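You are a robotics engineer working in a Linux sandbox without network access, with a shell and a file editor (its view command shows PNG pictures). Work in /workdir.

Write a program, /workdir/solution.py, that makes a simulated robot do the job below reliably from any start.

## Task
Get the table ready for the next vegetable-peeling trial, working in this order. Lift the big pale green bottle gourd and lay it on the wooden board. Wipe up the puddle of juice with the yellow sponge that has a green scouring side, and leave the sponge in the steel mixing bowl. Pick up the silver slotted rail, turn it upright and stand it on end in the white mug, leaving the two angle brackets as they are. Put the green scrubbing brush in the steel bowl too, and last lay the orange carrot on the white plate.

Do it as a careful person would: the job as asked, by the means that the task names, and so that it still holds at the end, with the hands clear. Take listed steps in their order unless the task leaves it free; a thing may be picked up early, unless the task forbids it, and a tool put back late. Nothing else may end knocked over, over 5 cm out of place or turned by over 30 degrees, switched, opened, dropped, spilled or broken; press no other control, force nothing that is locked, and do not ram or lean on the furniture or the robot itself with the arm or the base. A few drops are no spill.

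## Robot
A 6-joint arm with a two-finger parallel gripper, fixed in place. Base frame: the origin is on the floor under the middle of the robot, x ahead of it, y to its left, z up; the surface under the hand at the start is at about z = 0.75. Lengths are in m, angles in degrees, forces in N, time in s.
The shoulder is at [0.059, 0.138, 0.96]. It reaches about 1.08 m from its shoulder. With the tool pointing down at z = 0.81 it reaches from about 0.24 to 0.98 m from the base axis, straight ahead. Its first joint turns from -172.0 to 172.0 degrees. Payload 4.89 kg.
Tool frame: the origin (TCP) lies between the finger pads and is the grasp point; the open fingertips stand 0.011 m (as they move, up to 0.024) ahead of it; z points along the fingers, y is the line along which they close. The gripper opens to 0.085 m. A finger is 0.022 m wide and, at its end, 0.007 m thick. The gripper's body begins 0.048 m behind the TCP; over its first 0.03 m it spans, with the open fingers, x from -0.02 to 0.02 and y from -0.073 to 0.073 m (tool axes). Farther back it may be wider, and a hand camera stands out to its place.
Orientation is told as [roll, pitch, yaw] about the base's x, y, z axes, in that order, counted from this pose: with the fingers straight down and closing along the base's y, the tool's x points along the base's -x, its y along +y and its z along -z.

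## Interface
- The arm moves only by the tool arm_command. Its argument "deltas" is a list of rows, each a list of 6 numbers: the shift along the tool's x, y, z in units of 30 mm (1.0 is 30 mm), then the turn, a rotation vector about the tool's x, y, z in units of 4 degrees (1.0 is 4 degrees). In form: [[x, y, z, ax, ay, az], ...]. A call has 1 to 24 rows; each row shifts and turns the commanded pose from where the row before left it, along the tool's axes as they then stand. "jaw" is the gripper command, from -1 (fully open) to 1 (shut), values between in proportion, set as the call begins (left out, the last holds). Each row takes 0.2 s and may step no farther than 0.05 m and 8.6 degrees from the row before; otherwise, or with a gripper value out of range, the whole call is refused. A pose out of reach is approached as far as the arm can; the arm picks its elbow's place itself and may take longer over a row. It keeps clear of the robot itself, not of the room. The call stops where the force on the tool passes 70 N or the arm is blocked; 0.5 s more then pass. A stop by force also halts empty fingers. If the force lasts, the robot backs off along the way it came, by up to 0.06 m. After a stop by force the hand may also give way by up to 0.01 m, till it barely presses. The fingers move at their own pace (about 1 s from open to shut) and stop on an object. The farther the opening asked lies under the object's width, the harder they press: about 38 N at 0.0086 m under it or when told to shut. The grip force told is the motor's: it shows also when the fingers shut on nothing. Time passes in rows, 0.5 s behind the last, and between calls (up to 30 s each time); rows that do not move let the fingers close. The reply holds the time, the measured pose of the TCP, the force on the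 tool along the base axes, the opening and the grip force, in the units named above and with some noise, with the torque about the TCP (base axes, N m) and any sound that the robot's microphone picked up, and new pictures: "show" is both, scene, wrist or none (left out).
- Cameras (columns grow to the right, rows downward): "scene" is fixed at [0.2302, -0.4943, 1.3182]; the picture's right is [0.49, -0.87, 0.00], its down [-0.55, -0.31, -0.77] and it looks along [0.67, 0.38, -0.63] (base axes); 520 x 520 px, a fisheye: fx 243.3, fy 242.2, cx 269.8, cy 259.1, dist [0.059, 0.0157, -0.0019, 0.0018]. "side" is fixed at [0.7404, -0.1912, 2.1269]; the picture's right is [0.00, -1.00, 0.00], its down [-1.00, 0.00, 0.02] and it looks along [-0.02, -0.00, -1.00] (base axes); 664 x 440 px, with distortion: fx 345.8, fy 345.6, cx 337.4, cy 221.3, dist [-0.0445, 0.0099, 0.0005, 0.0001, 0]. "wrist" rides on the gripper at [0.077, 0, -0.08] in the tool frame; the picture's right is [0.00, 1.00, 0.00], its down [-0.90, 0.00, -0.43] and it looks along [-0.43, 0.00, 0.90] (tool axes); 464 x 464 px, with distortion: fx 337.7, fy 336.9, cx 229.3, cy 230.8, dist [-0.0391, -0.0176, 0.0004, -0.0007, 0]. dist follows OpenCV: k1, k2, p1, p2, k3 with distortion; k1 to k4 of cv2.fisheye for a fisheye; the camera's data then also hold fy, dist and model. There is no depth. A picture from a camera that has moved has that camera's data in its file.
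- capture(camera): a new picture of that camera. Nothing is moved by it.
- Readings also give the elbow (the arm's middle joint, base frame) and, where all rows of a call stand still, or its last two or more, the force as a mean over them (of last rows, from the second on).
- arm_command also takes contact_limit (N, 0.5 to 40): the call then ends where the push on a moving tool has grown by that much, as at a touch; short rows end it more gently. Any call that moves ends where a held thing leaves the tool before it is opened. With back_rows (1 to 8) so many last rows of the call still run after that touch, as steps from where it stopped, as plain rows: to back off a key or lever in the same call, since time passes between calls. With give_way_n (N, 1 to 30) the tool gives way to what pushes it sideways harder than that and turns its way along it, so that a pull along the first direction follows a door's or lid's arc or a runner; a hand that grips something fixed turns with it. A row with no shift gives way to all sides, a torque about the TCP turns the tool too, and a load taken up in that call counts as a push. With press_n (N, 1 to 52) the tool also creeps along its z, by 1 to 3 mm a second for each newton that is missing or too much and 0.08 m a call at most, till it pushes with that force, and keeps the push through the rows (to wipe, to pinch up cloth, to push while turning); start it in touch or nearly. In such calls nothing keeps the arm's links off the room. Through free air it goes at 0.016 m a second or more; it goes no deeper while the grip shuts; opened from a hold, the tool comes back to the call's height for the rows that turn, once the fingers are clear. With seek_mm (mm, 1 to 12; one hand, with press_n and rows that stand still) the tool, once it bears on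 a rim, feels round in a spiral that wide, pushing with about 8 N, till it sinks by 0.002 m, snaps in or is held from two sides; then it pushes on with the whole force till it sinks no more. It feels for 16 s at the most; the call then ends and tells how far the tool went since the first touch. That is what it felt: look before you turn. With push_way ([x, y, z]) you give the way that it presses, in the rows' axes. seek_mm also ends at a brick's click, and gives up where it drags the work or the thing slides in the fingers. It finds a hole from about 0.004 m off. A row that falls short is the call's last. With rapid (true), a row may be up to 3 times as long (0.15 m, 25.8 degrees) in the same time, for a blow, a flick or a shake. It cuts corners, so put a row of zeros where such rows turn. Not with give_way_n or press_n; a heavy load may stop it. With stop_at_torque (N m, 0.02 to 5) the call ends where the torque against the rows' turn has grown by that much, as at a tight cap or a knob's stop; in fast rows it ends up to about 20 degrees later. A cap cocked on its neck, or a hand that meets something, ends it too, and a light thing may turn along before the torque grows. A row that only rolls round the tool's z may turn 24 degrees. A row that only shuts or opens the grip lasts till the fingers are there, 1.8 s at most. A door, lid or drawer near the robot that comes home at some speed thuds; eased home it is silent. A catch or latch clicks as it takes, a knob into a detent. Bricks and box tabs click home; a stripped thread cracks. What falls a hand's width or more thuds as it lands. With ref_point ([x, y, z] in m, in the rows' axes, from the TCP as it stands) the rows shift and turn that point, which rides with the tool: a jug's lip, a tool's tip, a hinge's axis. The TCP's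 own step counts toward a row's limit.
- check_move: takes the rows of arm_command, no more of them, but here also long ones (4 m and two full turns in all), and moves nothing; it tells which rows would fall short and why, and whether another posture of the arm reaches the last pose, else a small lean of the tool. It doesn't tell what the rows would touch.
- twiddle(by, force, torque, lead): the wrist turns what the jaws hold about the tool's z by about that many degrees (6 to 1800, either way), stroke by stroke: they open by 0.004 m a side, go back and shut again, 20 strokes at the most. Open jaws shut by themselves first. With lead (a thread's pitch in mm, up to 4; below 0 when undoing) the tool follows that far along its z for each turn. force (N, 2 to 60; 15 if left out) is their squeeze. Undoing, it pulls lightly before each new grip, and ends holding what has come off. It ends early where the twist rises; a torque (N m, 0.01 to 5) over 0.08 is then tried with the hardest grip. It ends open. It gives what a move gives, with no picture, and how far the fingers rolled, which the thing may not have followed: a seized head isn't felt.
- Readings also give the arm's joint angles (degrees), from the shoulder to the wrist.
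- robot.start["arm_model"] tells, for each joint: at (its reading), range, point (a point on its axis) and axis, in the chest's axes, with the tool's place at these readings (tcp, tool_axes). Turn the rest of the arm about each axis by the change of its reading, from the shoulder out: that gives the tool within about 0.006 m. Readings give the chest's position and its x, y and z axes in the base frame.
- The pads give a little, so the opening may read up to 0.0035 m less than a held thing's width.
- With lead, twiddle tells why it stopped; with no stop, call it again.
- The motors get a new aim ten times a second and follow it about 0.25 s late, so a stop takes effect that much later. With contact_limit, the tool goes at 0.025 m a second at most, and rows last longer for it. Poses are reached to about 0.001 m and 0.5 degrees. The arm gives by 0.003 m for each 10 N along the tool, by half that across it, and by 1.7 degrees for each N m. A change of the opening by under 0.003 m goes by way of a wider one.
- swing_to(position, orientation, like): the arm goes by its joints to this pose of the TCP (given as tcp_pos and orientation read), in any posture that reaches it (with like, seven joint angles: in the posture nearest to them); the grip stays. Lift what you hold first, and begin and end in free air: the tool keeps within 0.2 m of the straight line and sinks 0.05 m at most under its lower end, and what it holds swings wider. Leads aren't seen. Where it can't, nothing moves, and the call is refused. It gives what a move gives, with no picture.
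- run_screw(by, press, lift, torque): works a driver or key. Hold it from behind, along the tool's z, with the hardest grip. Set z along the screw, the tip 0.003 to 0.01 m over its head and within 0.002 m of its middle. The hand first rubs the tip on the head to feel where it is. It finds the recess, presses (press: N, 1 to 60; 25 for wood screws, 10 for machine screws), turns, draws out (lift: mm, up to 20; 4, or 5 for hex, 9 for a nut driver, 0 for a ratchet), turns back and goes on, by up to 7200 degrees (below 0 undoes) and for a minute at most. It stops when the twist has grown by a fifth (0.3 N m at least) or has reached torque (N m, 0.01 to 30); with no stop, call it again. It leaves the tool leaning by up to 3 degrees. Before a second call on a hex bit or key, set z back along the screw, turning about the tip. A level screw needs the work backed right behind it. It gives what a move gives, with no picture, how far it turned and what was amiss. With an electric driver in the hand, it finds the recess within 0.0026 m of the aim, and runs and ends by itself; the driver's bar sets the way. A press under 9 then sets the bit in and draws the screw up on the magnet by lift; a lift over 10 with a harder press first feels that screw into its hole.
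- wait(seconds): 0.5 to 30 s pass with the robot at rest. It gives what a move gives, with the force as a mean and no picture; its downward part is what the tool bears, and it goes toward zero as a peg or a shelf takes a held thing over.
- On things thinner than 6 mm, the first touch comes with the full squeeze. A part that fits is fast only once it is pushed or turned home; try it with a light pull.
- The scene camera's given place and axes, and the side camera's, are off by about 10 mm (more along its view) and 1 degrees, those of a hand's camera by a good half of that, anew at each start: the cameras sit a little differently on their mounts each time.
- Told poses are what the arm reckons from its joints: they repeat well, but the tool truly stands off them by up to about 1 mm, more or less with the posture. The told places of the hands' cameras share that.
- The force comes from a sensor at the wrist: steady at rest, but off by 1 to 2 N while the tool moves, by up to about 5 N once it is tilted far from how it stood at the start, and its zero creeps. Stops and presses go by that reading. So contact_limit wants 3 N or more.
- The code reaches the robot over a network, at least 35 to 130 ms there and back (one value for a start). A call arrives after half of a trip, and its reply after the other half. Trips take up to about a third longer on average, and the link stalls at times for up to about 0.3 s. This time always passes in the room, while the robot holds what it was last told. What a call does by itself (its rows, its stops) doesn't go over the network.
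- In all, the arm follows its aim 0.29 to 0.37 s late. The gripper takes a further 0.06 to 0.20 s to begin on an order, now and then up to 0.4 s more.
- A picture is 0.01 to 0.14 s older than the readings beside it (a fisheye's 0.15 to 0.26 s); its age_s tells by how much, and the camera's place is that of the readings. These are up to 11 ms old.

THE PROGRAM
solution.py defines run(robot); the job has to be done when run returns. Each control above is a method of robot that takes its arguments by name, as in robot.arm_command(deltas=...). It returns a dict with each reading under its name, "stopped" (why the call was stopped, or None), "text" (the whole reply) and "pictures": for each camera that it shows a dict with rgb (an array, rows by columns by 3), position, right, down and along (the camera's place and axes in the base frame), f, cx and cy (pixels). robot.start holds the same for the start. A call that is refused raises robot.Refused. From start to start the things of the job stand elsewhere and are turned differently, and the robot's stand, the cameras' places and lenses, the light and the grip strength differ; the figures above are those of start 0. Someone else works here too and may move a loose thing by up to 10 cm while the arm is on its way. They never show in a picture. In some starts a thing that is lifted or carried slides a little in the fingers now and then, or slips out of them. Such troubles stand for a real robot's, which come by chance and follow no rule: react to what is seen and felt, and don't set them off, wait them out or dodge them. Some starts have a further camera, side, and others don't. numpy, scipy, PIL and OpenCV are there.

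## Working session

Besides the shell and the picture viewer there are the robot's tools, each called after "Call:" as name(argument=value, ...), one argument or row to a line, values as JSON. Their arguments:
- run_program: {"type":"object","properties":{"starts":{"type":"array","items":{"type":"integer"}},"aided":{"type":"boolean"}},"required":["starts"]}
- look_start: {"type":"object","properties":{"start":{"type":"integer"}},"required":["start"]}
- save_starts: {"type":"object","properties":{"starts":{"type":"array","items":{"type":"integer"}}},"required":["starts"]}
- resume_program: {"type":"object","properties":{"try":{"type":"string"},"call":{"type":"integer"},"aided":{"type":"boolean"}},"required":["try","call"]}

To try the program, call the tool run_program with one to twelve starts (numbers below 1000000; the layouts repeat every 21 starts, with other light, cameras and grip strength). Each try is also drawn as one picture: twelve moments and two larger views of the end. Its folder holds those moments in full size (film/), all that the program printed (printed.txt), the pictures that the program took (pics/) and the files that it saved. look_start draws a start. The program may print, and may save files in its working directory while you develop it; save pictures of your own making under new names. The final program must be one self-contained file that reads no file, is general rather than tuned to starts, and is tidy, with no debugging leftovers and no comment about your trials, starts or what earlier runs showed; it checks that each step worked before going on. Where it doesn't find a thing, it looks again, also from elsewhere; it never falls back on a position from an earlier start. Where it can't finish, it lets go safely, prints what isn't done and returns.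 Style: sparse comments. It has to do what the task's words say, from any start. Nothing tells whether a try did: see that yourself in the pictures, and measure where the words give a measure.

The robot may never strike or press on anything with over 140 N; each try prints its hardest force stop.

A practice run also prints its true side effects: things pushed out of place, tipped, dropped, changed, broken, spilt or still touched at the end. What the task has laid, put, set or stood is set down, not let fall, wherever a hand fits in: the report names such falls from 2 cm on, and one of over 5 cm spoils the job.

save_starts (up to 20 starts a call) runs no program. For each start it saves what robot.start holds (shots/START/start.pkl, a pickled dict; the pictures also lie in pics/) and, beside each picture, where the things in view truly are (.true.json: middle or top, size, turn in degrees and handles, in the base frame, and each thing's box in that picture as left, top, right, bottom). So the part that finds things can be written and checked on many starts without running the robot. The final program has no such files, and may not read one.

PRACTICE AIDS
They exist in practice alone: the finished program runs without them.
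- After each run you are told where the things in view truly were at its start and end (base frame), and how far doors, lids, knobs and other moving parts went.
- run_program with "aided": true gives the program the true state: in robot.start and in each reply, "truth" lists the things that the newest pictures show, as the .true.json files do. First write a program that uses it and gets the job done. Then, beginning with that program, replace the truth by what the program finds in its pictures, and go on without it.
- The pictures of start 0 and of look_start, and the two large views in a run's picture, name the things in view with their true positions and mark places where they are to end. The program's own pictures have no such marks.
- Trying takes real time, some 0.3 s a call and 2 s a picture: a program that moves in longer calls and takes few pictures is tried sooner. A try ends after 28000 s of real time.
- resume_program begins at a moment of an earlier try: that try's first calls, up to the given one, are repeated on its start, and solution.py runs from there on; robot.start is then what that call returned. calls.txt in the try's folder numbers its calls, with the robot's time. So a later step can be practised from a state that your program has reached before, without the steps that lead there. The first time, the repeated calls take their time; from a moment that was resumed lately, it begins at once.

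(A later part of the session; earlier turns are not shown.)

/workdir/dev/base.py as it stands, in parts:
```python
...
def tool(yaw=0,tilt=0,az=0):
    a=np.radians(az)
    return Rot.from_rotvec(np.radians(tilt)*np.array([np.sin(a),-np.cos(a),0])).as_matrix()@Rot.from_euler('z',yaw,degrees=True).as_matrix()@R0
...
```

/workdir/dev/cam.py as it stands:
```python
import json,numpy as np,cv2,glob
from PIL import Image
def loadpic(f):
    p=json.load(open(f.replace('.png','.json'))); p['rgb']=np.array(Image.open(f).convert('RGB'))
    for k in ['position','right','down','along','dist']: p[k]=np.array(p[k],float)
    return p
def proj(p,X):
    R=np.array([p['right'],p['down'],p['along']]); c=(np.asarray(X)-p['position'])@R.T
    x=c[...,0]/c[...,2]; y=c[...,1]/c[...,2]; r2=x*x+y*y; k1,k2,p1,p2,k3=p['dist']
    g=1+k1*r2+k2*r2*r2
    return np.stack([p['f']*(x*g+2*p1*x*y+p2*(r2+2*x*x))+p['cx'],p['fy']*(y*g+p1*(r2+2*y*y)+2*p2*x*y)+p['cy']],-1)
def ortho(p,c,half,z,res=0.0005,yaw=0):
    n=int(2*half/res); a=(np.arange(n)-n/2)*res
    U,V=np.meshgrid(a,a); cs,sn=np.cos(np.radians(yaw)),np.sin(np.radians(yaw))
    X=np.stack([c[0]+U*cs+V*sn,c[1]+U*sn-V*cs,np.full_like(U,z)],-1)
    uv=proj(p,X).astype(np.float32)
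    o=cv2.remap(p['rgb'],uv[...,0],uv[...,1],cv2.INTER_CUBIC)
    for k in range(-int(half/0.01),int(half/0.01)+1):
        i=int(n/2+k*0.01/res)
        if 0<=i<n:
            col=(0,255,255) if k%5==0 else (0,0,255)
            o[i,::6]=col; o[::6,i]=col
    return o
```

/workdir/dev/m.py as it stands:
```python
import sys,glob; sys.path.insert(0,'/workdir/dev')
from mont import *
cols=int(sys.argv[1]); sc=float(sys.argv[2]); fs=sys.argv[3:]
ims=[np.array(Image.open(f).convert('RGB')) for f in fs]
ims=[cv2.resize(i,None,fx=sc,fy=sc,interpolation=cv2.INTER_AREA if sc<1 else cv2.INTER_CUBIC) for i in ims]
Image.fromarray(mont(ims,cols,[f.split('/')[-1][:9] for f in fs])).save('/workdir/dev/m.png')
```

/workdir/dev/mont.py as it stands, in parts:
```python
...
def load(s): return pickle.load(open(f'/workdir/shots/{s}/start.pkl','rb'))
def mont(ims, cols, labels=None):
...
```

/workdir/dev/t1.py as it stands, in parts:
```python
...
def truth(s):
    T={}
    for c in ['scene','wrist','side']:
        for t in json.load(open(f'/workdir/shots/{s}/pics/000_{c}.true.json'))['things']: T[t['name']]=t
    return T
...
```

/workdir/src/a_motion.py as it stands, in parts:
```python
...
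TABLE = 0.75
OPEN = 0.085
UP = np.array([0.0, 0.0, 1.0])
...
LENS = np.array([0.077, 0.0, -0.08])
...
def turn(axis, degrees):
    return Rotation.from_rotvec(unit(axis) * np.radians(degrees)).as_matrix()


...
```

Call:
run_program(
  starts=[0,1,2,3,4,5,6,7,8,9,10,11],
  aided=true,
)

```text
start 0: the program ran to its end; ended at 26 s after 16 calls; force stops 0; side effects: sponge was laid on the spill, not wiped over it; picture: runs/004_start0/film.png
truly, at the start (base frame, m): bottle gourd middle [0.818, 0.052, 0.794], turned -29.0 degrees; board top [0.45, 0.2, 0.772], turned -90.0 degrees; sponge middle [0.571, -0.133, 0.766]; steel mixing bowl middle [0.876, -0.531, 0.8], turned -97.0 degrees; slotted rail middle [0.719, -0.228, 0.76], turned -90.0 degrees; mug middle [0.668, -0.5, 0.797], turned -16.0 degrees; vegetable brush middle [0.454, -0.14, 0.782], turned 102.0 degrees; carrot middle [0.833, 0.513, 0.766], turned -143.0 degrees; dinner plate middle [0.4, -0.525, 0.762], turned 136.0 degrees; wooden board middle [0.45, 0.2, 0.761], turned -90.0 degrees
truly, at the end (base frame, m): bottle gourd middle [0.818, 0.052, 0.794], turned -29.0 degrees; board top [0.45, 0.2, 0.772], turned -90.0 degrees; sponge middle [0.571, -0.133, 0.766]; steel mixing bowl middle [0.876, -0.531, 0.8], turned -97.0 degrees; slotted rail middle [0.719, -0.228, 0.76], turned -90.0 degrees; mug middle [0.668, -0.5, 0.797], turned -16.0 degrees; vegetable brush middle [0.454, -0.14, 0.782], turned 102.0 degrees; carrot middle [0.833, 0.513, 0.766], turned -143.0 degrees; dinner plate middle [0.4, -0.525, 0.762], turned 136.0 degrees; wooden board middle [0.45, 0.2, 0.761], turned -90.0 degrees; angle bracket middle [0.72, -0.197, 0.77], turned -90.0 degrees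; angle bracket middle [0.721, -0.259, 0.77], turned 90.0 degrees

start 1: the program ran to its end; ended at 27 s after 16 calls; force stops 0; side effects: sponge was laid on the spill, not wiped over it; picture: runs/004_start1/film.png
truly, at the start (base frame, m): bottle gourd middle [0.818, 0.001, 0.794], turned -29.0 degrees; board top [0.45, 0.15, 0.772], turned -90.0 degrees; sponge middle [0.621, -0.19, 0.766]; steel mixing bowl middle [0.852, -0.623, 0.8], turned 91.0 degrees; slotted rail middle [0.719, -0.278, 0.76], turned -90.0 degrees; mug middle [0.611, -0.547, 0.797], turned -130.0 degrees; vegetable brush middle [0.497, -0.204, 0.782], turned -76.0 degrees; carrot middle [0.76, 0.389, 0.766], turned -66.0 degrees; dinner plate middle [0.41, -0.4, 0.762], turned -90.0 degrees
truly, at the end (base frame, m): bottle gourd middle [0.818, 0.001, 0.794], turned -29.0 degrees; board top [0.45, 0.15, 0.772], turned -90.0 degrees; sponge middle [0.621, -0.19, 0.766]; steel mixing bowl middle [0.852, -0.623, 0.8], turned 91.0 degrees; slotted rail middle [0.719, -0.278, 0.76], turned -90.0 degrees; mug middle [0.611, -0.547, 0.797], turned -130.0 degrees; vegetable brush middle [0.497, -0.204, 0.782], turned -76.0 degrees; carrot middle [0.76, 0.389, 0.766], turned -66.0 degrees; dinner plate middle [0.41, -0.4, 0.762], turned -90.0 degrees; angle bracket middle [0.72, -0.247, 0.77], turned -90.0 degrees; wooden board middle [0.45, 0.15, 0.761], turned -90.0 degrees; angle bracket middle [0.721, -0.309, 0.77], turned 90.0 degrees

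start 2: the program ran to its end; ended at 25 s after 16 calls; force stops 0; side effects: sponge was laid on the spill, not wiped over it; picture: runs/004_start2/film.png
truly, at the start (base frame, m): bottle gourd middle [0.818, 0.152, 0.794], turned -29.0 degrees; board top [0.445, 0.296, 0.772], turned 104.0 degrees; sponge middle [0.726, -0.017, 0.766]; steel mixing bowl middle [0.884, -0.455, 0.8], turned -20.0 degrees; slotted rail middle [0.719, -0.128, 0.76], turned -90.0 degrees; mug middle [0.609, -0.278, 0.797], turned 130.0 degrees; vegetable brush middle [0.433, -0.055, 0.782], turned -74.0 degrees; carrot middle [0.799, 0.549, 0.766], turned 141.0 degrees; dinner plate middle [0.377, -0.347, 0.762], turned -169.0 degrees; angle bracket middle [0.72, -0.097, 0.77], turned -90.0 degrees; angle bracket middle [0.721, -0.159, 0.77], turned 90.0 degrees; wooden board middle [0.445, 0.296, 0.761], turned 104.0 degrees
truly, at the end (base frame, m): bottle gourd middle [0.818, 0.152, 0.794], turned -29.0 degrees; board top [0.445, 0.296, 0.772], turned 104.0 degrees; sponge middle [0.726, -0.017, 0.766]; steel mixing bowl middle [0.884, -0.455, 0.8], turned -20.0 degrees; slotted rail middle [0.719, -0.128, 0.76], turned -90.0 degrees; mug middle [0.609, -0.278, 0.797], turned 130.0 degrees; vegetable brush middle [0.433, -0.055, 0.782], turned -74.0 degrees; carrot middle [0.799, 0.549, 0.766], turned 141.0 degrees; dinner plate middle [0.377, -0.347, 0.762], turned -169.0 degrees; angle bracket middle [0.72, -0.097, 0.77], turned -90.0 degrees; wooden board middle [0.445, 0.296, 0.761], turned 104.0 degrees; angle bracket middle [0.721, -0.159, 0.77], turned 90.0 degrees

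start 3: the program ran to its end; ended at 27 s after 16 calls; force stops 0; side effects: sponge was laid on the spill, not wiped over it; picture: runs/004_start3/film.png
truly, at the start (base frame, m): bottle gourd middle [0.868, 0.002, 0.794], turned -29.0 degrees; board top [0.483, 0.157, 0.772], turned -26.0 degrees; sponge middle [0.628, -0.196, 0.766]; steel mixing bowl middle [0.911, -0.61, 0.8], turned -149.0 degrees; slotted rail middle [0.769, -0.278, 0.76], turned -90.0 degrees; mug middle [0.677, -0.647, 0.797], turned -118.0 degrees; vegetable brush middle [0.337, -0.185, 0.782], turned -134.0 degrees; carrot middle [0.843, 0.242, 0.766], turned 39.0 degrees; dinner plate middle [0.425, -0.453, 0.762], turned 131.0 degrees
truly, at the end (base frame, m): bottle gourd middle [0.868, 0.002, 0.794], turned -29.0 degrees; board top [0.483, 0.157, 0.772], turned -26.0 degrees; sponge middle [0.628, -0.196, 0.766]; steel mixing bowl middle [0.911, -0.61, 0.8], turned -149.0 degrees; slotted rail middle [0.769, -0.278, 0.76], turned -90.0 degrees; mug middle [0.677, -0.647, 0.797], turned -118.0 degrees; vegetable brush middle [0.337, -0.185, 0.782], turned -134.0 degrees; carrot middle [0.843, 0.242, 0.766], turned 39.0 degrees; dinner plate middle [0.425, -0.453, 0.762], turned 131.0 degrees; angle bracket middle [0.77, -0.247, 0.77], turned -90.0 degrees; wooden board middle [0.483, 0.157, 0.761], turned -26.0 degrees; angle bracket middle [0.771, -0.309, 0.77], turned 90.0 degrees

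start 4: the program ran to its end; ended at 26 s after 16 calls; force stops 0; side effects: sponge was laid on the spill, not wiped over it; picture: runs/004_start4/film.png
truly, at the start (base frame, m): bottle gourd middle [0.818, 0.051, 0.794], turned -29.0 degrees; board top [0.435, 0.195, 0.772], turned 139.0 degrees; sponge middle [0.589, -0.142, 0.766]; steel mixing bowl middle [0.897, -0.449, 0.8], turned -150.0 degrees; slotted rail middle [0.719, -0.228, 0.76], turned -90.0 degrees; mug middle [0.517, -0.56, 0.797], turned 51.0 degrees; vegetable brush middle [0.454, -0.114, 0.782], turned -28.0 degrees; carrot middle [0.74, 0.42, 0.766], turned -169.0 degrees; dinner plate middle [0.374, -0.339, 0.762], turned -105.0 degrees; angle bracket middle [0.72, -0.197, 0.77], turned -90.0 degrees; angle bracket middle [0.721, -0.259, 0.77], turned 90.0 degrees
truly, at the end (base frame, m): bottle gourd middle [0.818, 0.051, 0.794], turned -29.0 degrees; board top [0.435, 0.195, 0.772], turned 139.0 degrees; sponge middle [0.589, -0.142, 0.766]; steel mixing bowl middle [0.897, -0.449, 0.8], turned -150.0 degrees; slotted rail middle [0.719, -0.228, 0.76], turned -90.0 degrees; mug middle [0.517, -0.56, 0.797], turned 51.0 degrees; vegetable brush middle [0.454, -0.114, 0.782], turned -28.0 degrees; carrot middle [0.74, 0.42, 0.766], turned -169.0 degrees; dinner plate middle [0.374, -0.339, 0.762], turned -105.0 degrees; angle bracket middle [0.72, -0.197, 0.77], turned -90.0 degrees; wooden board middle [0.435, 0.195, 0.761], turned 139.0 degrees; angle bracket middle [0.721, -0.259, 0.77], turned 90.0 degrees

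start 5: the program ran to its end; ended at 25 s after 16 calls; force stops 0; side effects: sponge was laid on the spill, not wiped over it; picture: runs/004_start5/film.png
truly, at the start (base frame, m): bottle gourd middle [0.818, 0.152, 0.794], turned -29.0 degrees; board top [0.45, 0.3, 0.772], turned -90.0 degrees; sponge middle [0.595, -0.037, 0.766]; steel mixing bowl middle [0.86, -0.31, 0.8], turned -90.0 degrees; slotted rail middle [0.719, -0.128, 0.76], turned -90.0 degrees; mug middle [0.721, -0.495, 0.797], turned -97.0 degrees; vegetable brush middle [0.282, -0.115, 0.782], turned -57.0 degrees; carrot middle [0.729, 0.681, 0.766], turned -110.0 degrees; dinner plate middle [0.385, -0.38, 0.762], turned 81.0 degrees; wooden board middle [0.45, 0.3, 0.761], turned -90.0 degrees
truly, at the end (base frame, m): bottle gourd middle [0.818, 0.152, 0.794], turned -29.0 degrees; board top [0.45, 0.3, 0.772], turned -90.0 degrees; sponge middle [0.595, -0.037, 0.766]; steel mixing bowl middle [0.86, -0.31, 0.8], turned -90.0 degrees; slotted rail middle [0.719, -0.128, 0.76], turned -90.0 degrees; mug middle [0.721, -0.495, 0.797], turned -97.0 degrees; vegetable brush middle [0.282, -0.115, 0.782], turned -57.0 degrees; carrot middle [0.729, 0.681, 0.766], turned -110.0 degrees; dinner plate middle [0.385, -0.38, 0.762], turned 81.0 degrees; angle bracket middle [0.72, -0.097, 0.77], turned -90.0 degrees; wooden board middle [0.45, 0.3, 0.761], turned -90.0 degrees; angle bracket middle [0.721, -0.159, 0.77], turned 90.0 degrees

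start 6: the program ran to its end; ended at 27 s after 17 calls; force stops 0; side effects: sponge was laid on the spill, not wiped over it; picture: runs/004_start6/film.png
truly, at the start (base frame, m): bottle gourd middle [0.818, 0.152, 0.794], turned -29.0 degrees; board top [0.45, 0.3, 0.772], turned -90.0 degrees; sponge middle [0.515, -0.048, 0.766]; steel mixing bowl middle [0.827, -0.339, 0.8], turned 6.0 degrees; slotted rail middle [0.719, -0.128, 0.76], turned -90.0 degrees; mug middle [0.515, -0.186, 0.797], turned 121.0 degrees; vegetable brush middle [0.316, 0.025, 0.782], turned -131.0 degrees; carrot middle [0.817, 0.395, 0.766], turned -74.0 degrees; dinner plate middle [0.418, -0.444, 0.762], turned 120.0 degrees; wooden board middle [0.45, 0.3, 0.761], turned -90.0 degrees
truly, at the end (base frame, m): bottle gourd middle [0.818, 0.152, 0.794], turned -29.0 degrees; board top [0.45, 0.3, 0.772], turned -90.0 degrees; sponge middle [0.515, -0.048, 0.766]; steel mixing bowl middle [0.827, -0.339, 0.8], turned 6.0 degrees; slotted rail middle [0.719, -0.128, 0.76], turned -90.0 degrees; mug middle [0.515, -0.186, 0.797], turned 121.0 degrees; vegetable brush middle [0.316, 0.025, 0.782], turned -131.0 degrees; carrot middle [0.817, 0.395, 0.766], turned -74.0 degrees; dinner plate middle [0.418, -0.444, 0.762], turned 120.0 degrees; angle bracket middle [0.72, -0.097, 0.77], turned -90.0 degrees; wooden board middle [0.45, 0.3, 0.761], turned -90.0 degrees; angle bracket middle [0.721, -0.159, 0.77], turned 90.0 degrees

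start 7: the program ran to its end; ended at 27 s after 16 calls; force stops 0; side effects: sponge was laid on the spill, not wiped over it; picture: runs/004_start7/film.png
truly, at the start (base frame, m): bottle gourd middle [0.918, 0.201, 0.794], turned -29.0 degrees; board top [0.55, 0.35, 0.772], turned -90.0 degrees; sponge middle [0.627, 0.031, 0.766]; steel mixing bowl middle [0.854, -0.313, 0.8], turned -171.0 degrees; slotted rail middle [0.819, -0.078, 0.76], turned -90.0 degrees; mug middle [0.61, -0.454, 0.797], turned -130.0 degrees; vegetable brush middle [0.387, 0.075, 0.782], turned -94.0 degrees; carrot middle [0.962, 0.377, 0.766], turned 167.0 degrees; dinner plate middle [0.489, -0.173, 0.762], turned -69.0 degrees
truly, at the end (base frame, m): bottle gourd middle [0.918, 0.201, 0.794], turned -29.0 degrees; board top [0.55, 0.35, 0.772], turned -90.0 degrees; sponge middle [0.627, 0.031, 0.766]; steel mixing bowl middle [0.854, -0.313, 0.8], turned -171.0 degrees; slotted rail middle [0.819, -0.078, 0.76], turned -90.0 degrees; mug middle [0.61, -0.454, 0.797], turned -130.0 degrees; vegetable brush middle [0.387, 0.075, 0.782], turned -94.0 degrees; carrot middle [0.962, 0.377, 0.766], turned 167.0 degrees; dinner plate middle [0.489, -0.173, 0.762], turned -69.0 degrees; angle bracket middle [0.82, -0.047, 0.77], turned -90.0 degrees; wooden board middle [0.55, 0.35, 0.761], turned -90.0 degrees; angle bracket middle [0.821, -0.109, 0.77], turned 90.0 degrees

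start 8: the program ran to its end; ended at 28 s after 16 calls; force stops 0; side effects: sponge was laid on the spill, not wiped over it; picture: runs/004_start8/film.png
truly, at the start (base frame, m): bottle gourd middle [0.818, 0.002, 0.794], turned -29.0 degrees; board top [0.448, 0.164, 0.772], turned -118.0 degrees; sponge middle [0.589, -0.279, 0.766]; steel mixing bowl middle [0.877, -0.549, 0.8], turned -55.0 degrees; slotted rail middle [0.719, -0.278, 0.76], turned -90.0 degrees; mug middle [0.624, -0.446, 0.797], turned -71.0 degrees; vegetable brush middle [0.467, -0.11, 0.782], turned 150.0 degrees; carrot middle [0.814, 0.39, 0.766], turned -107.0 degrees; dinner plate middle [0.375, -0.523, 0.762], turned 51.0 degrees
truly, at the end (base frame, m): bottle gourd middle [0.818, 0.002, 0.794], turned -29.0 degrees; board top [0.448, 0.164, 0.772], turned -118.0 degrees; sponge middle [0.589, -0.279, 0.766]; steel mixing bowl middle [0.877, -0.549, 0.8], turned -55.0 degrees; slotted rail middle [0.719, -0.278, 0.76], turned -90.0 degrees; mug middle [0.624, -0.446, 0.797], turned -71.0 degrees; vegetable brush middle [0.467, -0.11, 0.782], turned 150.0 degrees; carrot middle [0.814, 0.39, 0.766], turned -107.0 degrees; dinner plate middle [0.375, -0.523, 0.762], turned 51.0 degrees; angle bracket middle [0.72, -0.247, 0.77], turned -90.0 degrees; wooden board middle [0.448, 0.164, 0.761], turned -118.0 degrees; angle bracket middle [0.721, -0.309, 0.77], turned 90.0 degrees

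start 9: the program ran to its end; ended at 25 s after 16 calls; force stops 0; side effects: sponge was laid on the spill, not wiped over it; picture: runs/004_start9/film.png
truly, at the start (base frame, m): bottle gourd middle [0.868, 0.151, 0.794], turned -29.0 degrees; board top [0.482, 0.308, 0.772], turned 163.0 degrees; sponge middle [0.709, -0.017, 0.766]; steel mixing bowl middle [0.94, -0.415, 0.8], turned 107.0 degrees; slotted rail middle [0.769, -0.128, 0.76], turned -90.0 degrees; mug middle [0.694, -0.454, 0.797], turned 152.0 degrees; vegetable brush middle [0.531, 0.038, 0.782], turned -125.0 degrees; carrot middle [0.806, 0.397, 0.766], turned 92.0 degrees; dinner plate middle [0.428, -0.209, 0.762], turned -153.0 degrees; wooden board middle [0.482, 0.308, 0.761], turned 163.0 degrees; angle bracket middle [0.77, -0.097, 0.77], turned -90.0 degrees; angle bracket middle [0.771, -0.159, 0.77], turned 90.0 degrees
truly, at the end (base frame, m): bottle gourd middle [0.868, 0.151, 0.794], turned -29.0 degrees; board top [0.482, 0.308, 0.772], turned 163.0 degrees; sponge middle [0.709, -0.017, 0.766]; steel mixing bowl middle [0.94, -0.415, 0.8], turned 107.0 degrees; slotted rail middle [0.769, -0.128, 0.76], turned -90.0 degrees; mug middle [0.694, -0.454, 0.797], turned 152.0 degrees; vegetable brush middle [0.531, 0.038, 0.782], turned -125.0 degrees; carrot middle [0.806, 0.397, 0.766], turned 92.0 degrees; dinner plate middle [0.428, -0.209, 0.762], turned -153.0 degrees; angle bracket middle [0.77, -0.097, 0.77], turned -90.0 degrees; wooden board middle [0.482, 0.308, 0.761], turned 163.0 degrees; angle bracket middle [0.771, -0.159, 0.77], turned 90.0 degrees

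start 10: the program ran to its end; ended at 27 s after 16 calls; force stops 0; side effects: sponge was laid on the spill, not wiped over it; picture: runs/004_start10/film.png
truly, at the start (base frame, m): bottle gourd middle [0.818, 0.051, 0.794], turned -29.0 degrees; board top [0.45, 0.2, 0.772], turned -90.0 degrees; sponge middle [0.578, -0.124, 0.766]; steel mixing bowl middle [0.886, -0.488, 0.8], turned 133.0 degrees; slotted rail middle [0.719, -0.228, 0.76], turned -90.0 degrees; mug middle [0.634, -0.501, 0.797], turned 139.0 degrees; vegetable brush middle [0.341, -0.245, 0.782], turned -2.0 degrees; carrot middle [0.928, 0.458, 0.766], turned -15.0 degrees; dinner plate middle [0.41, -0.483, 0.762], turned 108.0 degrees; angle bracket middle [0.72, -0.197, 0.77], turned -90.0 degrees; angle bracket middle [0.721, -0.259, 0.77], turned 90.0 degrees
truly, at the end (base frame, m): bottle gourd middle [0.818, 0.051, 0.794], turned -29.0 degrees; board top [0.45, 0.2, 0.772], turned -90.0 degrees; sponge middle [0.578, -0.124, 0.766]; steel mixing bowl middle [0.886, -0.488, 0.8], turned 133.0 degrees; slotted rail middle [0.719, -0.228, 0.76], turned -90.0 degrees; mug middle [0.634, -0.501, 0.797], turned 139.0 degrees; vegetable brush middle [0.341, -0.245, 0.782], turned -2.0 degrees; carrot middle [0.928, 0.458, 0.766], turned -15.0 degrees; dinner plate middle [0.41, -0.483, 0.762], turned 108.0 degrees; angle bracket middle [0.72, -0.197, 0.77], turned -90.0 degrees; wooden board middle [0.45, 0.2, 0.761], turned -90.0 degrees; angle bracket middle [0.721, -0.259, 0.77], turned 90.0 degrees

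start 11: the program ran to its end; ended at 26 s after 16 calls; force stops 0; side effects: sponge was laid on the spill, not wiped over it; picture: runs/004_start11/film.png
truly, at the start (base frame, m): bottle gourd middle [0.918, 0.052, 0.794], turned -29.0 degrees; board top [0.55, 0.2, 0.772], turned -90.0 degrees; sponge middle [0.615, -0.243, 0.766]; steel mixing bowl middle [0.97, -0.466, 0.8], turned 36.0 degrees; slotted rail middle [0.819, -0.228, 0.76], turned -90.0 degrees; mug middle [0.708, -0.376, 0.797], turned 121.0 degrees; vegetable brush middle [0.571, -0.065, 0.782], turned -87.0 degrees; carrot middle [0.901, 0.544, 0.766], turned 156.0 degrees; dinner plate middle [0.481, -0.492, 0.762], turned -101.0 degrees; wooden board middle [0.55, 0.2, 0.761], turned -90.0 degrees
truly, at the end (base frame, m): bottle gourd middle [0.918, 0.052, 0.794], turned -29.0 degrees; board top [0.55, 0.2, 0.772], turned -90.0 degrees; sponge middle [0.615, -0.243, 0.766]; steel mixing bowl middle [0.97, -0.466, 0.8], turned 36.0 degrees; slotted rail middle [0.819, -0.228, 0.76], turned -90.0 degrees; mug middle [0.708, -0.376, 0.797], turned 121.0 degrees; vegetable brush middle [0.571, -0.065, 0.782], turned -87.0 degrees; carrot middle [0.901, 0.544, 0.766], turned 156.0 degrees; dinner plate middle [0.481, -0.492, 0.762], turned -101.0 degrees; wooden board middle [0.55, 0.2, 0.761], turned -90.0 degrees; angle bracket middle [0.82, -0.197, 0.77], turned -90.0 degrees; angle bracket middle [0.821, -0.259, 0.77], turned 90.0 degrees
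```

```bash
cd /workdir
ls runs/004_start1 runs/004_start1/pics | tr '\n' ' '; python3 dev/m.py 4 0.8 $(ls runs/004_start7/pics/*wrist.png | tail -n 8) $(ls runs/004_start8/pics/*wrist.png | tail -n 8)
```

```text
runs/004_start1: calls.txt film film.png log.json pics printed.txt solution.py  runs/004_start1/pics: 000_scene.json 000_scene.png 000_side.json 000_side.png 000_wrist.json 000_wrist.png 002_wrist.json 002_wrist.png 005_wrist.json 005_wrist.png 007_wrist.json 007_wrist.png 009_wrist.json 009_wrist.png 012_wrist.json 012_wrist.png 014_wrist.json 014_wrist.png 017_wrist.json 017_wrist.png 019_wrist.json 019_wrist.png 
```

View /workdir/dev/m.png

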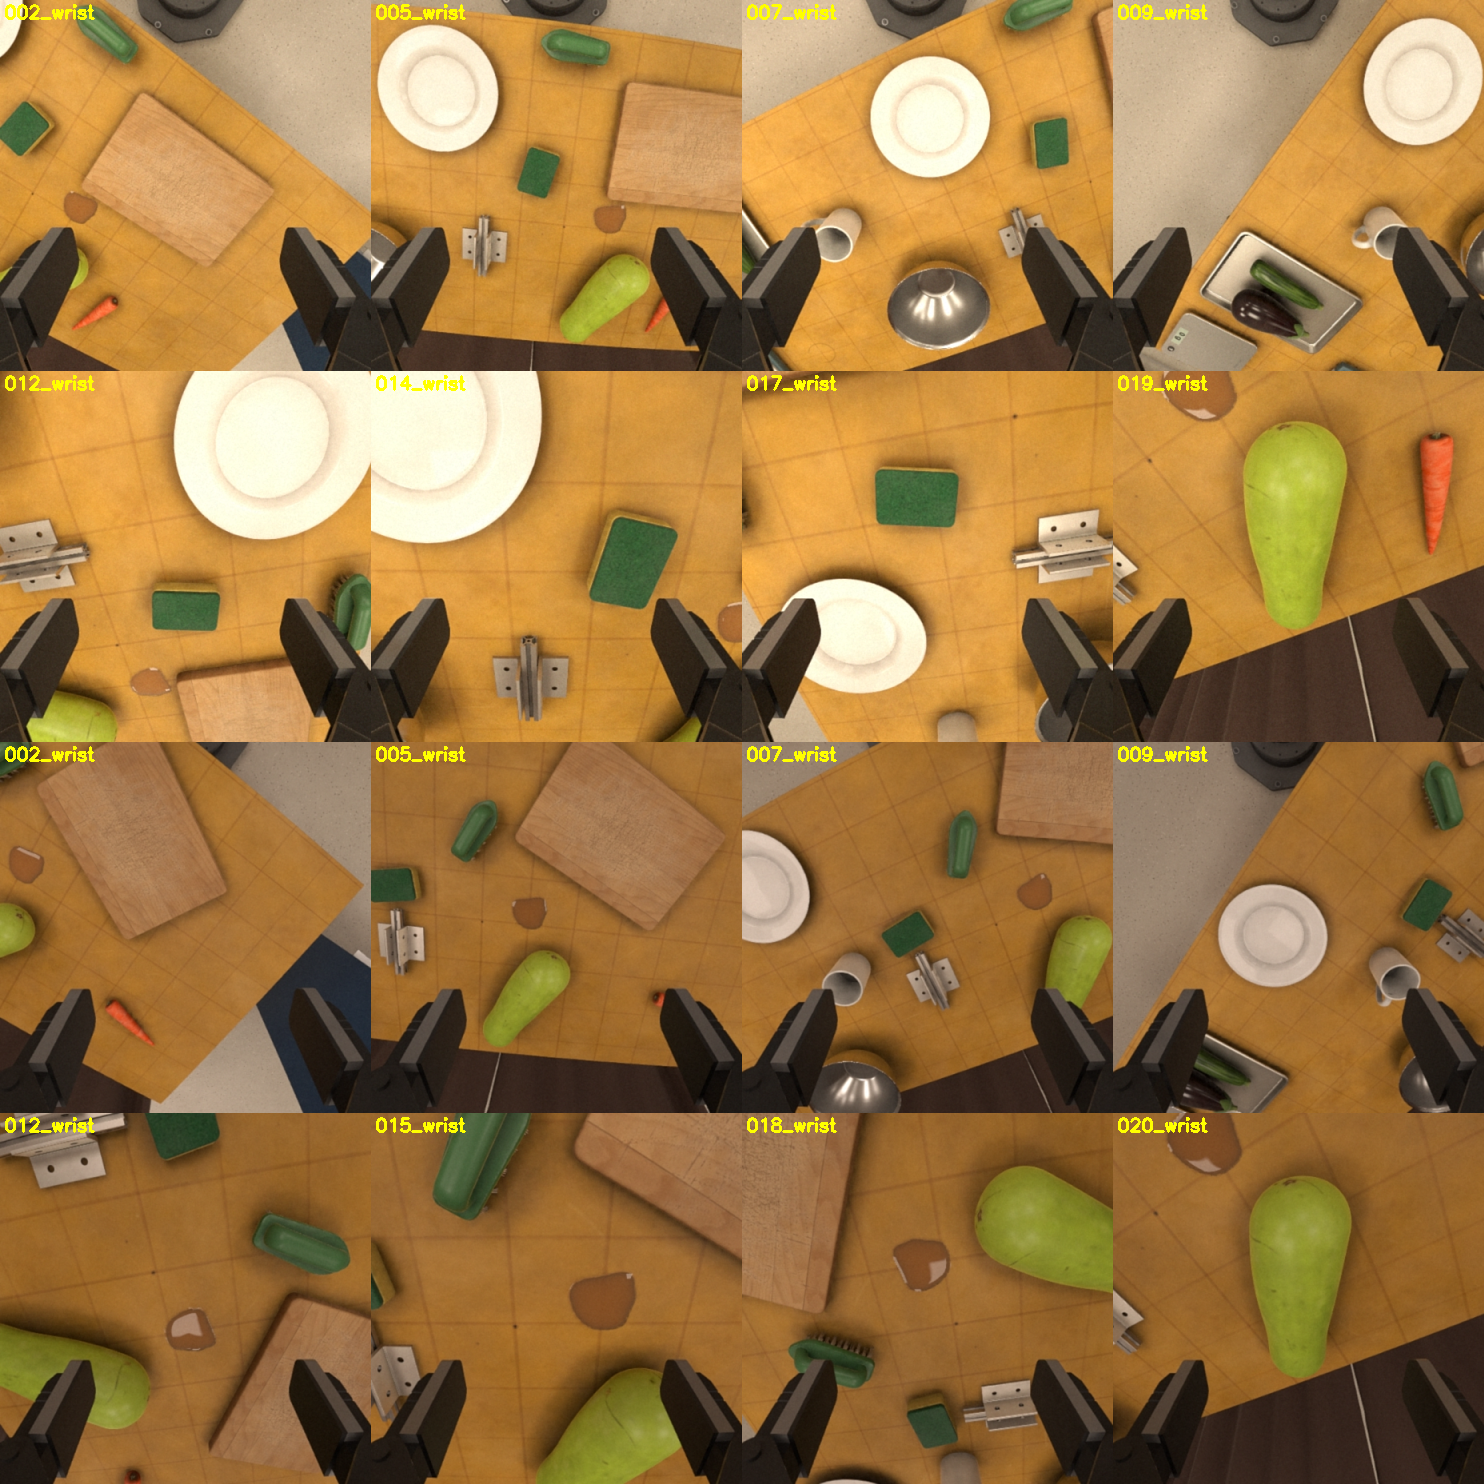

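```bash
cd /workdir; cat > src/b_camera.py <<'EOF'


# ---------------------------------------------------------------- seeing

def disc(radius):
    return cv2.getStructuringElement(cv2.MORPH_ELLIPSE, (2 * radius + 1, 2 * radius + 1))


def grow(mask, radius):
    work = cv2.dilate if radius > 0 else cv2.erode
    return work(mask.astype(np.uint8), disc(abs(radius))).astype(bool)


def blur(image, sigma):
    return cv2.GaussianBlur(image.astype(np.float32), (0, 0), sigma)


def blobs(mask, least):
    count, labels, stats, _ = cv2.connectedComponentsWithStats(mask.astype(np.uint8))
    order = sorted(range(1, count), key=lambda k: -stats[k, cv2.CC_STAT_AREA])
    return [labels == k for k in order if stats[k, cv2.CC_STAT_AREA] >= least]


def outline(mask):
    contours, _ = cv2.findContours(mask.astype(np.uint8), cv2.RETR_EXTERNAL, cv2.CHAIN_APPROX_NONE)
    return max(contours, key=len)[:, 0].astype(float)


def sample(image, pixels):
    pixels = np.asarray(pixels, np.float32)
    return cv2.remap(image.astype(np.float32), pixels[..., 0], pixels[..., 1], cv2.INTER_LINEAR)


def grid(centre, half, step, z):
    x, y = (np.arange(-h, h + step / 2, step) for h in np.broadcast_to(half, 2))
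    x, y = np.meshgrid(centre[0] + x, centre[1] + y, indexing="ij")
    return np.dstack([x, y, np.full_like(x, z)])


class Mount:
    """What is learnt about the hand camera: its offset from the told pose, and the table's colour in it."""

    def __init__(self):
        self.error = np.zeros(6)
        self.table_colour = None


class View:
    def __init__(self, picture, mount, tcp, axes, width):
        self.mount, self.tcp, self.tool, self.width = mount, tcp, axes, width
        self.told_place = np.array(picture["position"], float)
        self.told_axes = np.column_stack([picture["right"], picture["down"], picture["along"]])
        self.focus = np.array([picture["f"], picture.get("fy", picture["f"])])
        self.middle = np.array([picture["cx"], picture["cy"]])
        self.dist = np.array(picture.get("dist", np.zeros(5)), float)
        self.rgb = blur(picture["rgb"], 0.7)
        self.shape = self.rgb.shape[:2]
        self.free = ~self.fingers()
        self.read_colours()

    @property
    def place(self):
        return self.told_place + self.told_axes @ self.mount.error[:3]

    @property
    def axes(self):
        return self.told_axes @ Rotation.from_rotvec(self.mount.error[3:]).as_matrix()

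    def bent(self, x, y):
        k1, k2, p1, p2, k3 = self.dist
        r2 = np.minimum(x * x + y * y, 2.0)
        gain = 1 + r2 * (k1 + r2 * (k2 + r2 * k3))
        return np.stack([x * gain + 2 * p1 * x * y + p2 * (r2 + 2 * x * x),
                         y * gain + 2 * p2 * x * y + p1 * (r2 + 2 * y * y)], -1)

    def pixels(self, points):
        local = (np.asarray(points, float) - self.place) @ self.axes
        depth = np.maximum(local[..., 2], 1e-3)
        flat = np.clip(local[..., :2] / depth[..., None], -3, 3)
        return self.bent(flat[..., 0], flat[..., 1]) * self.focus + self.middle

    def rays(self, pixels):
        seen = (np.asarray(pixels, float) - self.middle) / self.focus
        flat = seen
        for _ in range(6):
            flat = flat + seen - self.bent(flat[..., 0], flat[..., 1])
        return np.concatenate([flat, np.ones_like(flat[..., :1])], -1) @ self.axes.T

    def on_plane(self, pixels, z):
        rays = self.rays(pixels)
        return self.place + rays * ((z - self.place[2]) / np.minimum(rays[..., 2], -0.02))[..., None]

    def sees(self, points):
        return sample(self.free, np.atleast_2d(self.pixels(points)).reshape(1, -1, 2))[0] > 0.99

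    def fingers(self):
        mask = np.zeros(self.shape, np.uint8)
        inner = self.width / 2
        tip = 0.024 - 0.013 * (self.width / OPEN) ** 2
        for side in (-1, 1):
            for ahead, back, near, far in ((tip, tip - 0.04, 0.0, 0.008), (tip - 0.008, -0.04, 0.004, 0.018),
                                           (tip - 0.035, -0.05, 0.0, 0.04)):
                corners = [[x, side * (inner + y), z] for x in (-0.012, 0.012) for y in (near, far) for z in (ahead, back)]
                pixels = self.pixels(self.tcp + np.array(corners) @ self.tool.T)
                cv2.fillConvexPoly(mask, cv2.convexHull(pixels.astype(np.int32)), 1)
        dark = grow(mask, 30) & (self.rgb.max(2) < 0.45 * np.median(self.rgb.max(2)))
        return grow(mask.astype(bool) | dark, 9)

    def read_colours(self):
        """Redness, blueness and brightness of each pixel as logarithms, counted from those of the table."""
        log = np.log(self.rgb + 6)
        colours = np.dstack([log[..., 0] - log[..., 1], log[..., 2] - log[..., 1], log[..., 1]])
        guess = self.mount.table_colour
        if guess is None:
            like = self.free & (colours[..., 0] > 0.15) & (colours[..., 0] < 0.6) & (colours[..., 1] < -0.55)
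            guess = np.median(colours[like], 0) if like.sum() > 500 else np.array([0.37, -0.9, 4.8])
        for _ in range(2):
            like = self.free & np.all(np.abs(colours - guess) < [0.1, 0.2, 0.7], -1)
            if like.sum() > 4000:
                guess = np.median(colours[like], 0)
        if self.mount.table_colour is None:
            self.mount.table_colour = guess
        self.red, self.blue, self.bright = np.moveaxis(colours - guess, -1, 0).astype(np.float32)
        self.table = self.free & (np.abs(blur(self.red, 1.5)) < 0.1) & (np.abs(blur(self.blue, 1.5)) < 0.2)


def table_texture(view, points):
    pixels = view.pixels(points)
    valid = grow(sample(view.table & (view.bright > -0.6), pixels) > 0.99, -4)
    valid &= np.linalg.norm(points - view.place, axis=-1) < 0.8
    shade = sample(view.bright, pixels) * valid
    detail = blur(shade, 1) / (blur(valid, 1) + 1e-3) - blur(shade, 4) / (blur(valid, 4) + 1e-3)
    return np.clip(detail, -0.05, 0.05) * valid, valid


def texture_shift(patch, field):
    """Offset at which a patch fits a larger field best, with a matrix that tells how sharp the fit is."""
    score = cv2.matchTemplate(field, patch, cv2.TM_CCOEFF_NORMED)
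    i, j = np.unravel_index(score.argmax(), score.shape)
    if score[i, j] < 0.5 or not (0 < i < len(score) - 1 and 0 < j < len(score) - 1):
        return None
    s = score[i - 1:i + 2, j - 1:j + 2].astype(float)
    mixed = (s[0, 2] + s[2, 0] - s[0, 0] - s[2, 2]) / 4
    curve = np.array([[2 * s[1, 1] - s[0, 1] - s[2, 1], mixed], [mixed, 2 * s[1, 1] - s[1, 0] - s[1, 2]]])
    if np.linalg.eigvalsh(curve)[0] < 0.015:
        return None
    fine = np.linalg.solve(curve, [(s[2, 1] - s[0, 1]) / 2, (s[1, 2] - s[1, 0]) / 2])
    return np.array([i, j]) + fine - len(score) // 2, np.linalg.cholesky(curve)


def calibrate(mount, views):
    """Finds the camera's offset as the one under which all views agree about the table's texture."""
    step, size, count = 0.002, 22, 0
    points = grid((0.65, -0.05), (0.45, 0.7), step, TABLE)
    for reach in (14, 4):
        maps = [table_texture(view, points) for view in views]
        edge = size + reach
        spots = [(i, j) for i in range(edge, points.shape[0] - edge, 25) for j in range(edge, points.shape[1] - edge, 25)]
        cover = [cv2.blur(valid.astype(np.float32), (2 * size + 1,) * 2) for _, valid in maps]
        pairs = []
        for a in range(len(views)):
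            for b in range(a):
                found = []
                for i, j in spots:
                    if min(cover[a][i, j], cover[b][i, j]) > 0.8:
                        fit = texture_shift(maps[a][0][i - size:i + size + 1, j - size:j + size + 1],
                                            maps[b][0][i - edge:i + edge + 1, j - edge:j + edge + 1])
                        if fit:
                            found.append((points[i, j], points[i, j] + [*(fit[0] * step), 0], fit[1]))
                if found:
                    here, there, sharp = map(np.array, zip(*found))
                    pairs.append((views[a], views[a].pixels(here), views[b], views[b].pixels(there), sharp))
        count = sum(len(pair[4]) for pair in pairs)
        if count < 30:
            break

        def misfit(error):
            mount.error = error
            gaps = [np.einsum("ni,nij->nj", (a.on_plane(pa, TABLE) - b.on_plane(pb, TABLE))[:, :2], sharp).ravel()
                    for a, pa, b, pb, sharp in pairs]
            return np.concatenate([np.concatenate(gaps) / 0.0003, error / [0.008, 0.008, 0.008, 0.015, 0.015, 0.015]])

        mount.error = least_squares(misfit, mount.error, loss="soft_l1", x_scale=0.01).x
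    return count >= 30
EOF
cat > dev/build.sh <<'EOF'
cd /workdir; cat src/[a-z]_*.py > dev/lib.py
EOF
cat > dev/data.py <<'EOF'
import json,glob,numpy as np
from cam import loadpic
from mont import mont
from PIL import Image
from lib import *
def views(run,mount=None):
    d=f'/workdir/runs/{run}'; log=json.load(open(d+'/log.json'))
    fs=sorted(glob.glob(d+'/pics/*_wrist.png'))[1:]
    mount=mount or Mount()
    V=[]
    for f,l in zip(fs,log):
        v=View(loadpic(f),mount,np.array(l['p']),np.array(l['axes']),l.get('width',0.085)); v.truth={t['name']:t for t in l['truth']}; v.file=f; V.append(v)
    return mount,V
def save(ims,cols,labels=None,sc=1):
    ims=[np.clip(i,0,255).astype(np.uint8) for i in ims]
    if sc!=1: ims=[cv2.resize(i,None,fx=sc,fy=sc,interpolation=cv2.INTER_AREA if sc<1 else cv2.INTER_CUBIC) for i in ims]
    Image.fromarray(mont(ims,cols,labels)).save('/workdir/dev/m.png')
EOF
sh dev/build.sh; cat > dev/t4.py <<'EOF'
from data import *
import time,pickle
E={}
for s in range(12):
    t=time.time(); m,V=views(f'004_start{s}'); t1=time.time()-t
    out=[]
    for sub in [V[:7],V[:4],[V[1],V[2],V[4],V[6]]]:
        m.error=np.zeros(6); t=time.time(); ok=calibrate(m,sub); out.append((ok,round(time.time()-t,1),(m.error[:3]*1000).round(1).tolist(),np.degrees(m.error[3:]).round(2).tolist()))
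        if len(sub)==7: E[s]=m.error.copy()
    print(s,round(t1,1),m.table_colour.round(2),*out)
pickle.dump(E,open('E.pkl','wb'))
EOF
cd dev; python3 t4.py
```

```text
0 0.4 [ 0.34 -0.8   4.84] (True, 1.0, [2.7, 0.2, 11.5], [0.26, 0.49, 0.04]) (True, 0.4, [2.9, 7.6, 4.8], [0.13, 0.31, 0.2]) (True, 0.4, [2.7, 0.2, 11.9], [0.26, 0.51, -0.01])
1 0.4 [ 0.35 -0.8   4.88] (True, 0.8, [2.0, -6.2, 9.5], [0.3, 0.49, 0.04]) (True, 0.4, [4.8, 1.0, 5.6], [0.42, 0.58, -0.29]) (True, 0.4, [1.8, -6.1, 9.5], [0.32, 0.51, -0.03])
2 0.4 [ 0.37 -0.83  4.92] (True, 1.1, [3.1, -3.7, 4.0], [-0.03, 0.02, 0.61]) (True, 0.5, [9.7, -23.1, 18.4], [-0.01, 0.22, -0.22]) (True, 0.5, [2.8, -4.0, 3.4], [-0.07, 0.06, 0.58])
3 0.4 [ 0.38 -0.81  4.74] (True, 1.1, [-0.6, -4.8, 8.0], [-0.15, 0.12, -0.3]) (True, 0.5, [-2.1, -10.3, 13.0], [-0.02, -0.07, 0.03]) (True, 0.5, [-0.5, -4.9, 8.1], [-0.15, 0.11, -0.34])
4 0.4 [ 0.4  -0.82  4.57] (True, 0.9, [-1.0, -2.6, 4.1], [-0.77, 0.06, 0.81]) (True, 0.3, [2.9, 13.8, -11.6], [-1.19, 0.14, 0.39]) (True, 0.4, [-1.7, -2.5, 5.3], [-0.76, 0.15, 0.87])
5 0.4 [ 0.4  -0.87  4.62] (True, 1.1, [-5.6, -3.9, -1.5], [0.03, 0.35, -0.29]) (True, 0.5, [-1.1, 41.4, -31.5], [0.32, 0.54, -0.88]) (True, 0.5, [-5.4, -3.6, -2.4], [0.07, 0.33, -0.29])
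6 0.4 [ 0.35 -0.78  4.86] (True, 1.0, [-1.6, 1.5, 9.1], [0.24, 0.47, 0.46]) (True, 0.4, [-3.8, 1.3, 9.9], [0.32, 0.37, 0.75]) (True, 0.4, [-1.5, 1.6, 9.1], [0.25, 0.46, 0.47])
7 0.4 [ 0.34 -0.81  5.04] (True, 0.9, [0.5, 4.5, 5.8], [-0.3, 0.56, -0.02]) (True, 0.4, [-0.9, -3.8, 12.3], [-0.26, 0.42, 0.26]) (True, 0.4, [0.7, 4.7, 5.4], [-0.28, 0.54, -0.05])
8 0.4 [ 0.38 -0.75  4.77] (True, 1.0, [-4.7, -4.0, 1.6], [-0.22, 0.19, 0.08]) (True, 0.4, [2.4, 0.7, -2.7], [-0.3, 0.28, -0.68]) (True, 0.4, [-4.7, -3.8, 1.5], [-0.2, 0.2, 0.09])
9 0.4 [ 0.38 -0.83  4.5 ] (True, 0.9, [1.9, -2.3, -9.2], [-0.51, -0.05, -0.03]) (True, 0.4, [2.2, 44.4, -44.5], [-0.55, -0.12, 0.03]) (True, 0.4, [1.7, -2.7, -8.1], [-0.56, -0.02, -0.09])
10 0.4 [ 0.37 -0.77  4.76] (True, 1.0, [-0.5, -4.3, -10.3], [-0.43, 0.28, 0.25]) (True, 0.4, [-2.5, -0.1, -12.5], [-0.34, 0.07, 0.63]) (True, 0.4, [-0.7, -4.1, -10.8], [-0.4, 0.3, 0.22])
11 0.4 [ 0.33 -0.78  4.85] (True, 1.0, [-1.4, 2.4, 11.1], [-0.52, 0.17, 0.48]) (True, 0.4, [0.4, 16.4, 2.7], [-0.38, 0.14, 0.34]) (True, 0.4, [-1.3, 2.3, 11.4], [-0.54, 0.16, 0.44])
```

```bash
cd /workdir/dev; cat > t5.py <<'EOF'
from data import *
import pickle
from scipy.interpolate import CubicSpline
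E=pickle.load(open('E.pkl','rb'))
def edge(v):
    f=-(v.red+0.22)
    B=blobs((f>0)&(v.blue<0.35)&v.free&(v.bright>-0.9),1500)
    if not B: return None
    m=ndimage.binary_fill_holes(B[0]); o=outline(m)
    ok=sample(grow(v.free,-4),o[None])[0]>0.9
    ok&=(o>4).all(1)&(o<459).all(1)
    sm=blur(m,2); gy,gx=np.gradient(sm); n=-np.stack([sample(gx,o[None])[0],sample(gy,o[None])[0]],1); n/=np.linalg.norm(n,axis=1)[:,None]+1e-9
    out=o+n*5; ok&=sample(v.table,out[None])[0]>0.9
    t=np.linspace(-4,4,33); P=o[:,None]+n[:,None]*t[None,:,None]
    d=sample(v.rgb[...,0]-v.rgb[...,1],P)
    lo,hi=d[:,:4].mean(1),d[:,-4:].mean(1); fr=np.clip((hi[:,None]-d)/(hi-lo)[:,None],0,1)
    off=-4+fr.mean(1)*8
    return (o+n*off[:,None])[ok][::3]
O=[];D=[];S=[]
Rg=turn(UP,-29)
for s in range(12):
    m,V=views(f'004_start{s}'); m.error=E[s]
    if s==0:
        for n in [12,14]:
            p=loadpic(f'/workdir/runs/003_start0/pics/{n:03d}_wrist.png'); A=np.column_stack([p['right'],p['down'],p['along']]); v0=V[0]
            tool=A@v0.told_axes.T@v0.tool; V.append(View(p,m,p['position']-tool@LENS,tool,0.085))
    c=np.array(V[7].truth['bottle gourd']['centre'])
    for v in V:
        e=edge(v)
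        if e is None or len(e)<10: continue
        r=v.rays(e); r/=np.linalg.norm(r,axis=1)[:,None]
        o=(v.place-c)@Rg; r=r@Rg
        if np.median(np.linalg.norm(np.cross(o,r),axis=1))>0.15: continue
        O+= [o]*len(r); D+=list(r); S+=[s]*len(r)
O=np.array(O);D=np.array(D);S=np.array(S); print(len(O))
K=7
def body(x):
    s=np.linspace(x[0],x[1],K); ss=np.linspace(x[0],x[1],40)
    P=CubicSpline(s,x[2:2+4*K].reshape(4,K).T)(ss); return ss,P
def res(x):
    ss,P=body(x); C=np.c_[ss,P[:,0],P[:,1]]; sh=np.c_[x[2+4*K:].reshape(12,2),np.zeros(12)][S]
    sc=np.c_[np.ones(40),np.ones(40),P[:,3]]
    o=((O+sh)[:,None]-C[None])/sc; d=D[:,None]/sc; d/=np.linalg.norm(d,axis=2)[...,None]
    dist=np.linalg.norm(np.cross(o,d),axis=2)-P[:,2]
    return np.r_[dist.min(1)/0.0005,x[2+4*K:]/0.001,np.diff(x[2+3*K:2+4*K])/0.01]
x0=np.r_[-0.09,0.095,np.zeros(K),np.zeros(K),np.linspace(.052,.04,K),np.ones(K),np.zeros(24)]
f=least_squares(res,x0,loss='soft_l1',x_scale=0.01,max_nfev=25); x=f.x
print(np.median(np.abs(f.fun))*0.5,'mm'); print((np.linspace(x[0],x[1],K)*1000).round(1)); print((x[2:2+4*K].reshape(4,K)*1000).round(1)); print((x[2+4*K:].reshape(12,2)*1000).round(1).tolist())
EOF
time python3 t5.py
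```

```text
4446/workdir/dev/t5.py:16: RuntimeWarning: invalid value encountered in divide
  lo,hi=d[:,:4].mean(1),d[:,-4:].mean(1); fr=np.clip((hi[:,None]-d)/(hi-lo)[:,None],0,1)
Traceback (most recent call last):
  File "/workdir/dev/t5.py", line 47, in <module>
    f=least_squares(res,x0,loss='soft_l1',x_scale=0.01,max_nfev=25); x=f.x
  File "/workdir/dev/t5.py", line 41, in res
    ss,P=body(x); C=np.c_[ss,P[:,0],P[:,1]]; sh=np.c_[x[2+4*K:].reshape(12,2),np.zeros(12)][S]
         ~~~~^^^
  File "/workdir/dev/t5.py", line 39, in body
    P=CubicSpline(s,x[2:2+4*K].reshape(4,K).T)(ss); return ss,P
      ~~~~~~~~~~~^^^^^^^^^^^^^^^^^^^^^^^^^^^^^
ValueError: `x` must be strictly increasing sequence.

real	0m7.596s
user	0m7.584s
sys	0m0.195s
```

```bash
cd /workdir/dev; sed -i 's|/(hi-lo)\[:,None\],0,1)|/(hi-lo+1e-6)[:,None],0,1); ok\&=(hi-lo)>15|' t5.py; time python3 t5.py
```

```text
4416Traceback (most recent call last):
  File "/workdir/dev/t5.py", line 47, in <module>
    f=least_squares(res,x0,loss='soft_l1',x_scale=0.01,max_nfev=25); x=f.x
    return func(*args, **kwargs)
    result = trf(vector_fun.fun, vector_fun.jac, x0, f0, J0, lb, ub, ftol, xtol,
                 gtol, max_nfev, x_scale, loss_function, tr_solver,
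                 tr_options.copy(), verbose, callback=callback_wrapped)
    return trf_no_bounds(
        fun, jac, x0, f0, J0, ftol, xtol, gtol, max_nfev, x_scale,
        loss_function, tr_solver, tr_options, verbose, callback=callback)
    f_new = fun(x_new)
    self._update_fun()
    ~~~~~~~~~~~~~~~~^^
    self.f = self.fun_wrapped(xp_copy(self.x))
             ~~~~~~~~~~~~~~~~^^^^^^^^^^^^^^^^^
    return np.atleast_1d(self.fun(x))
                         ~~~~~~~~^^^
    return self.f(x, *self.args, **self.kwargs)
           ~~~~~~^^^^^^^^^^^^^^^^^^^^^^^^^^^^^^
  File "/workdir/dev/t5.py", line 41, in res
    ss,P=body(x); C=np.c_[ss,P[:,0],P[:,1]]; sh=np.c_[x[2+4*K:].reshape(12,2),np.zeros(12)][S]
         ~~~~^^^
  File "/workdir/dev/t5.py", line 39, in body
    P=CubicSpline(s,x[2:2+4*K].reshape(4,K).T)(ss); return ss,P
      ~~~~~~~~~~~^^^^^^^^^^^^^^^^^^^^^^^^^^^^^
    x, dx, y, axis, _ = prepare_input(x, y, axis)
                        ~~~~~~~~~~~~~^^^^^^^^^^^^
    raise ValueError("`x` must be strictly increasing sequence.")
ValueError: `x` must be strictly increasing sequence.

real	0m6.728s
user	0m6.913s
sys	0m0.107s
```

```bash
cd /workdir/dev; sed -i 's|^f=least_squares.*|f=least_squares(lambda d:res(x0+d),np.zeros(len(x0)),loss="soft_l1",x_scale=0.005,max_nfev=25); x=x0+f.x|' t5.py; time python3 t5.py 2>&1 | tail -12
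```

```text
4416
0.372955934816243 mm
[-91.1 -61.  -30.8  -0.7  29.4  59.5  89.6]
[[ 1.7000e+00 -1.8000e+00 -2.8000e+00 -2.6000e+00 -1.8000e+00 -1.5000e+00
   5.0000e-01]
 [ 7.6000e+00  2.2000e+00  8.0000e-01 -2.3000e+00 -2.4000e+00 -4.1000e+00
  -7.3000e+00]
 [ 5.0500e+01  4.9800e+01  4.8400e+01  4.5600e+01  4.1200e+01  3.9300e+01
   3.9000e+01]
 [ 8.9480e+02  1.0389e+03  1.0266e+03  1.0540e+03  1.0487e+03  1.0219e+03
   1.0178e+03]]
[[0.9, 1.8], [1.1, 0.5], [-0.4, 0.6], [-0.9, -0.2], [0.1, 0.0], [-1.4, -1.4], [-0.1, 0.7], [-0.7, -0.6], [-0.4, -0.1], [1.1, -1.2], [-0.1, 0.2], [1.2, -0.3]]
real	0m20.143s
user	0m22.595s
sys	0m0.088s
```

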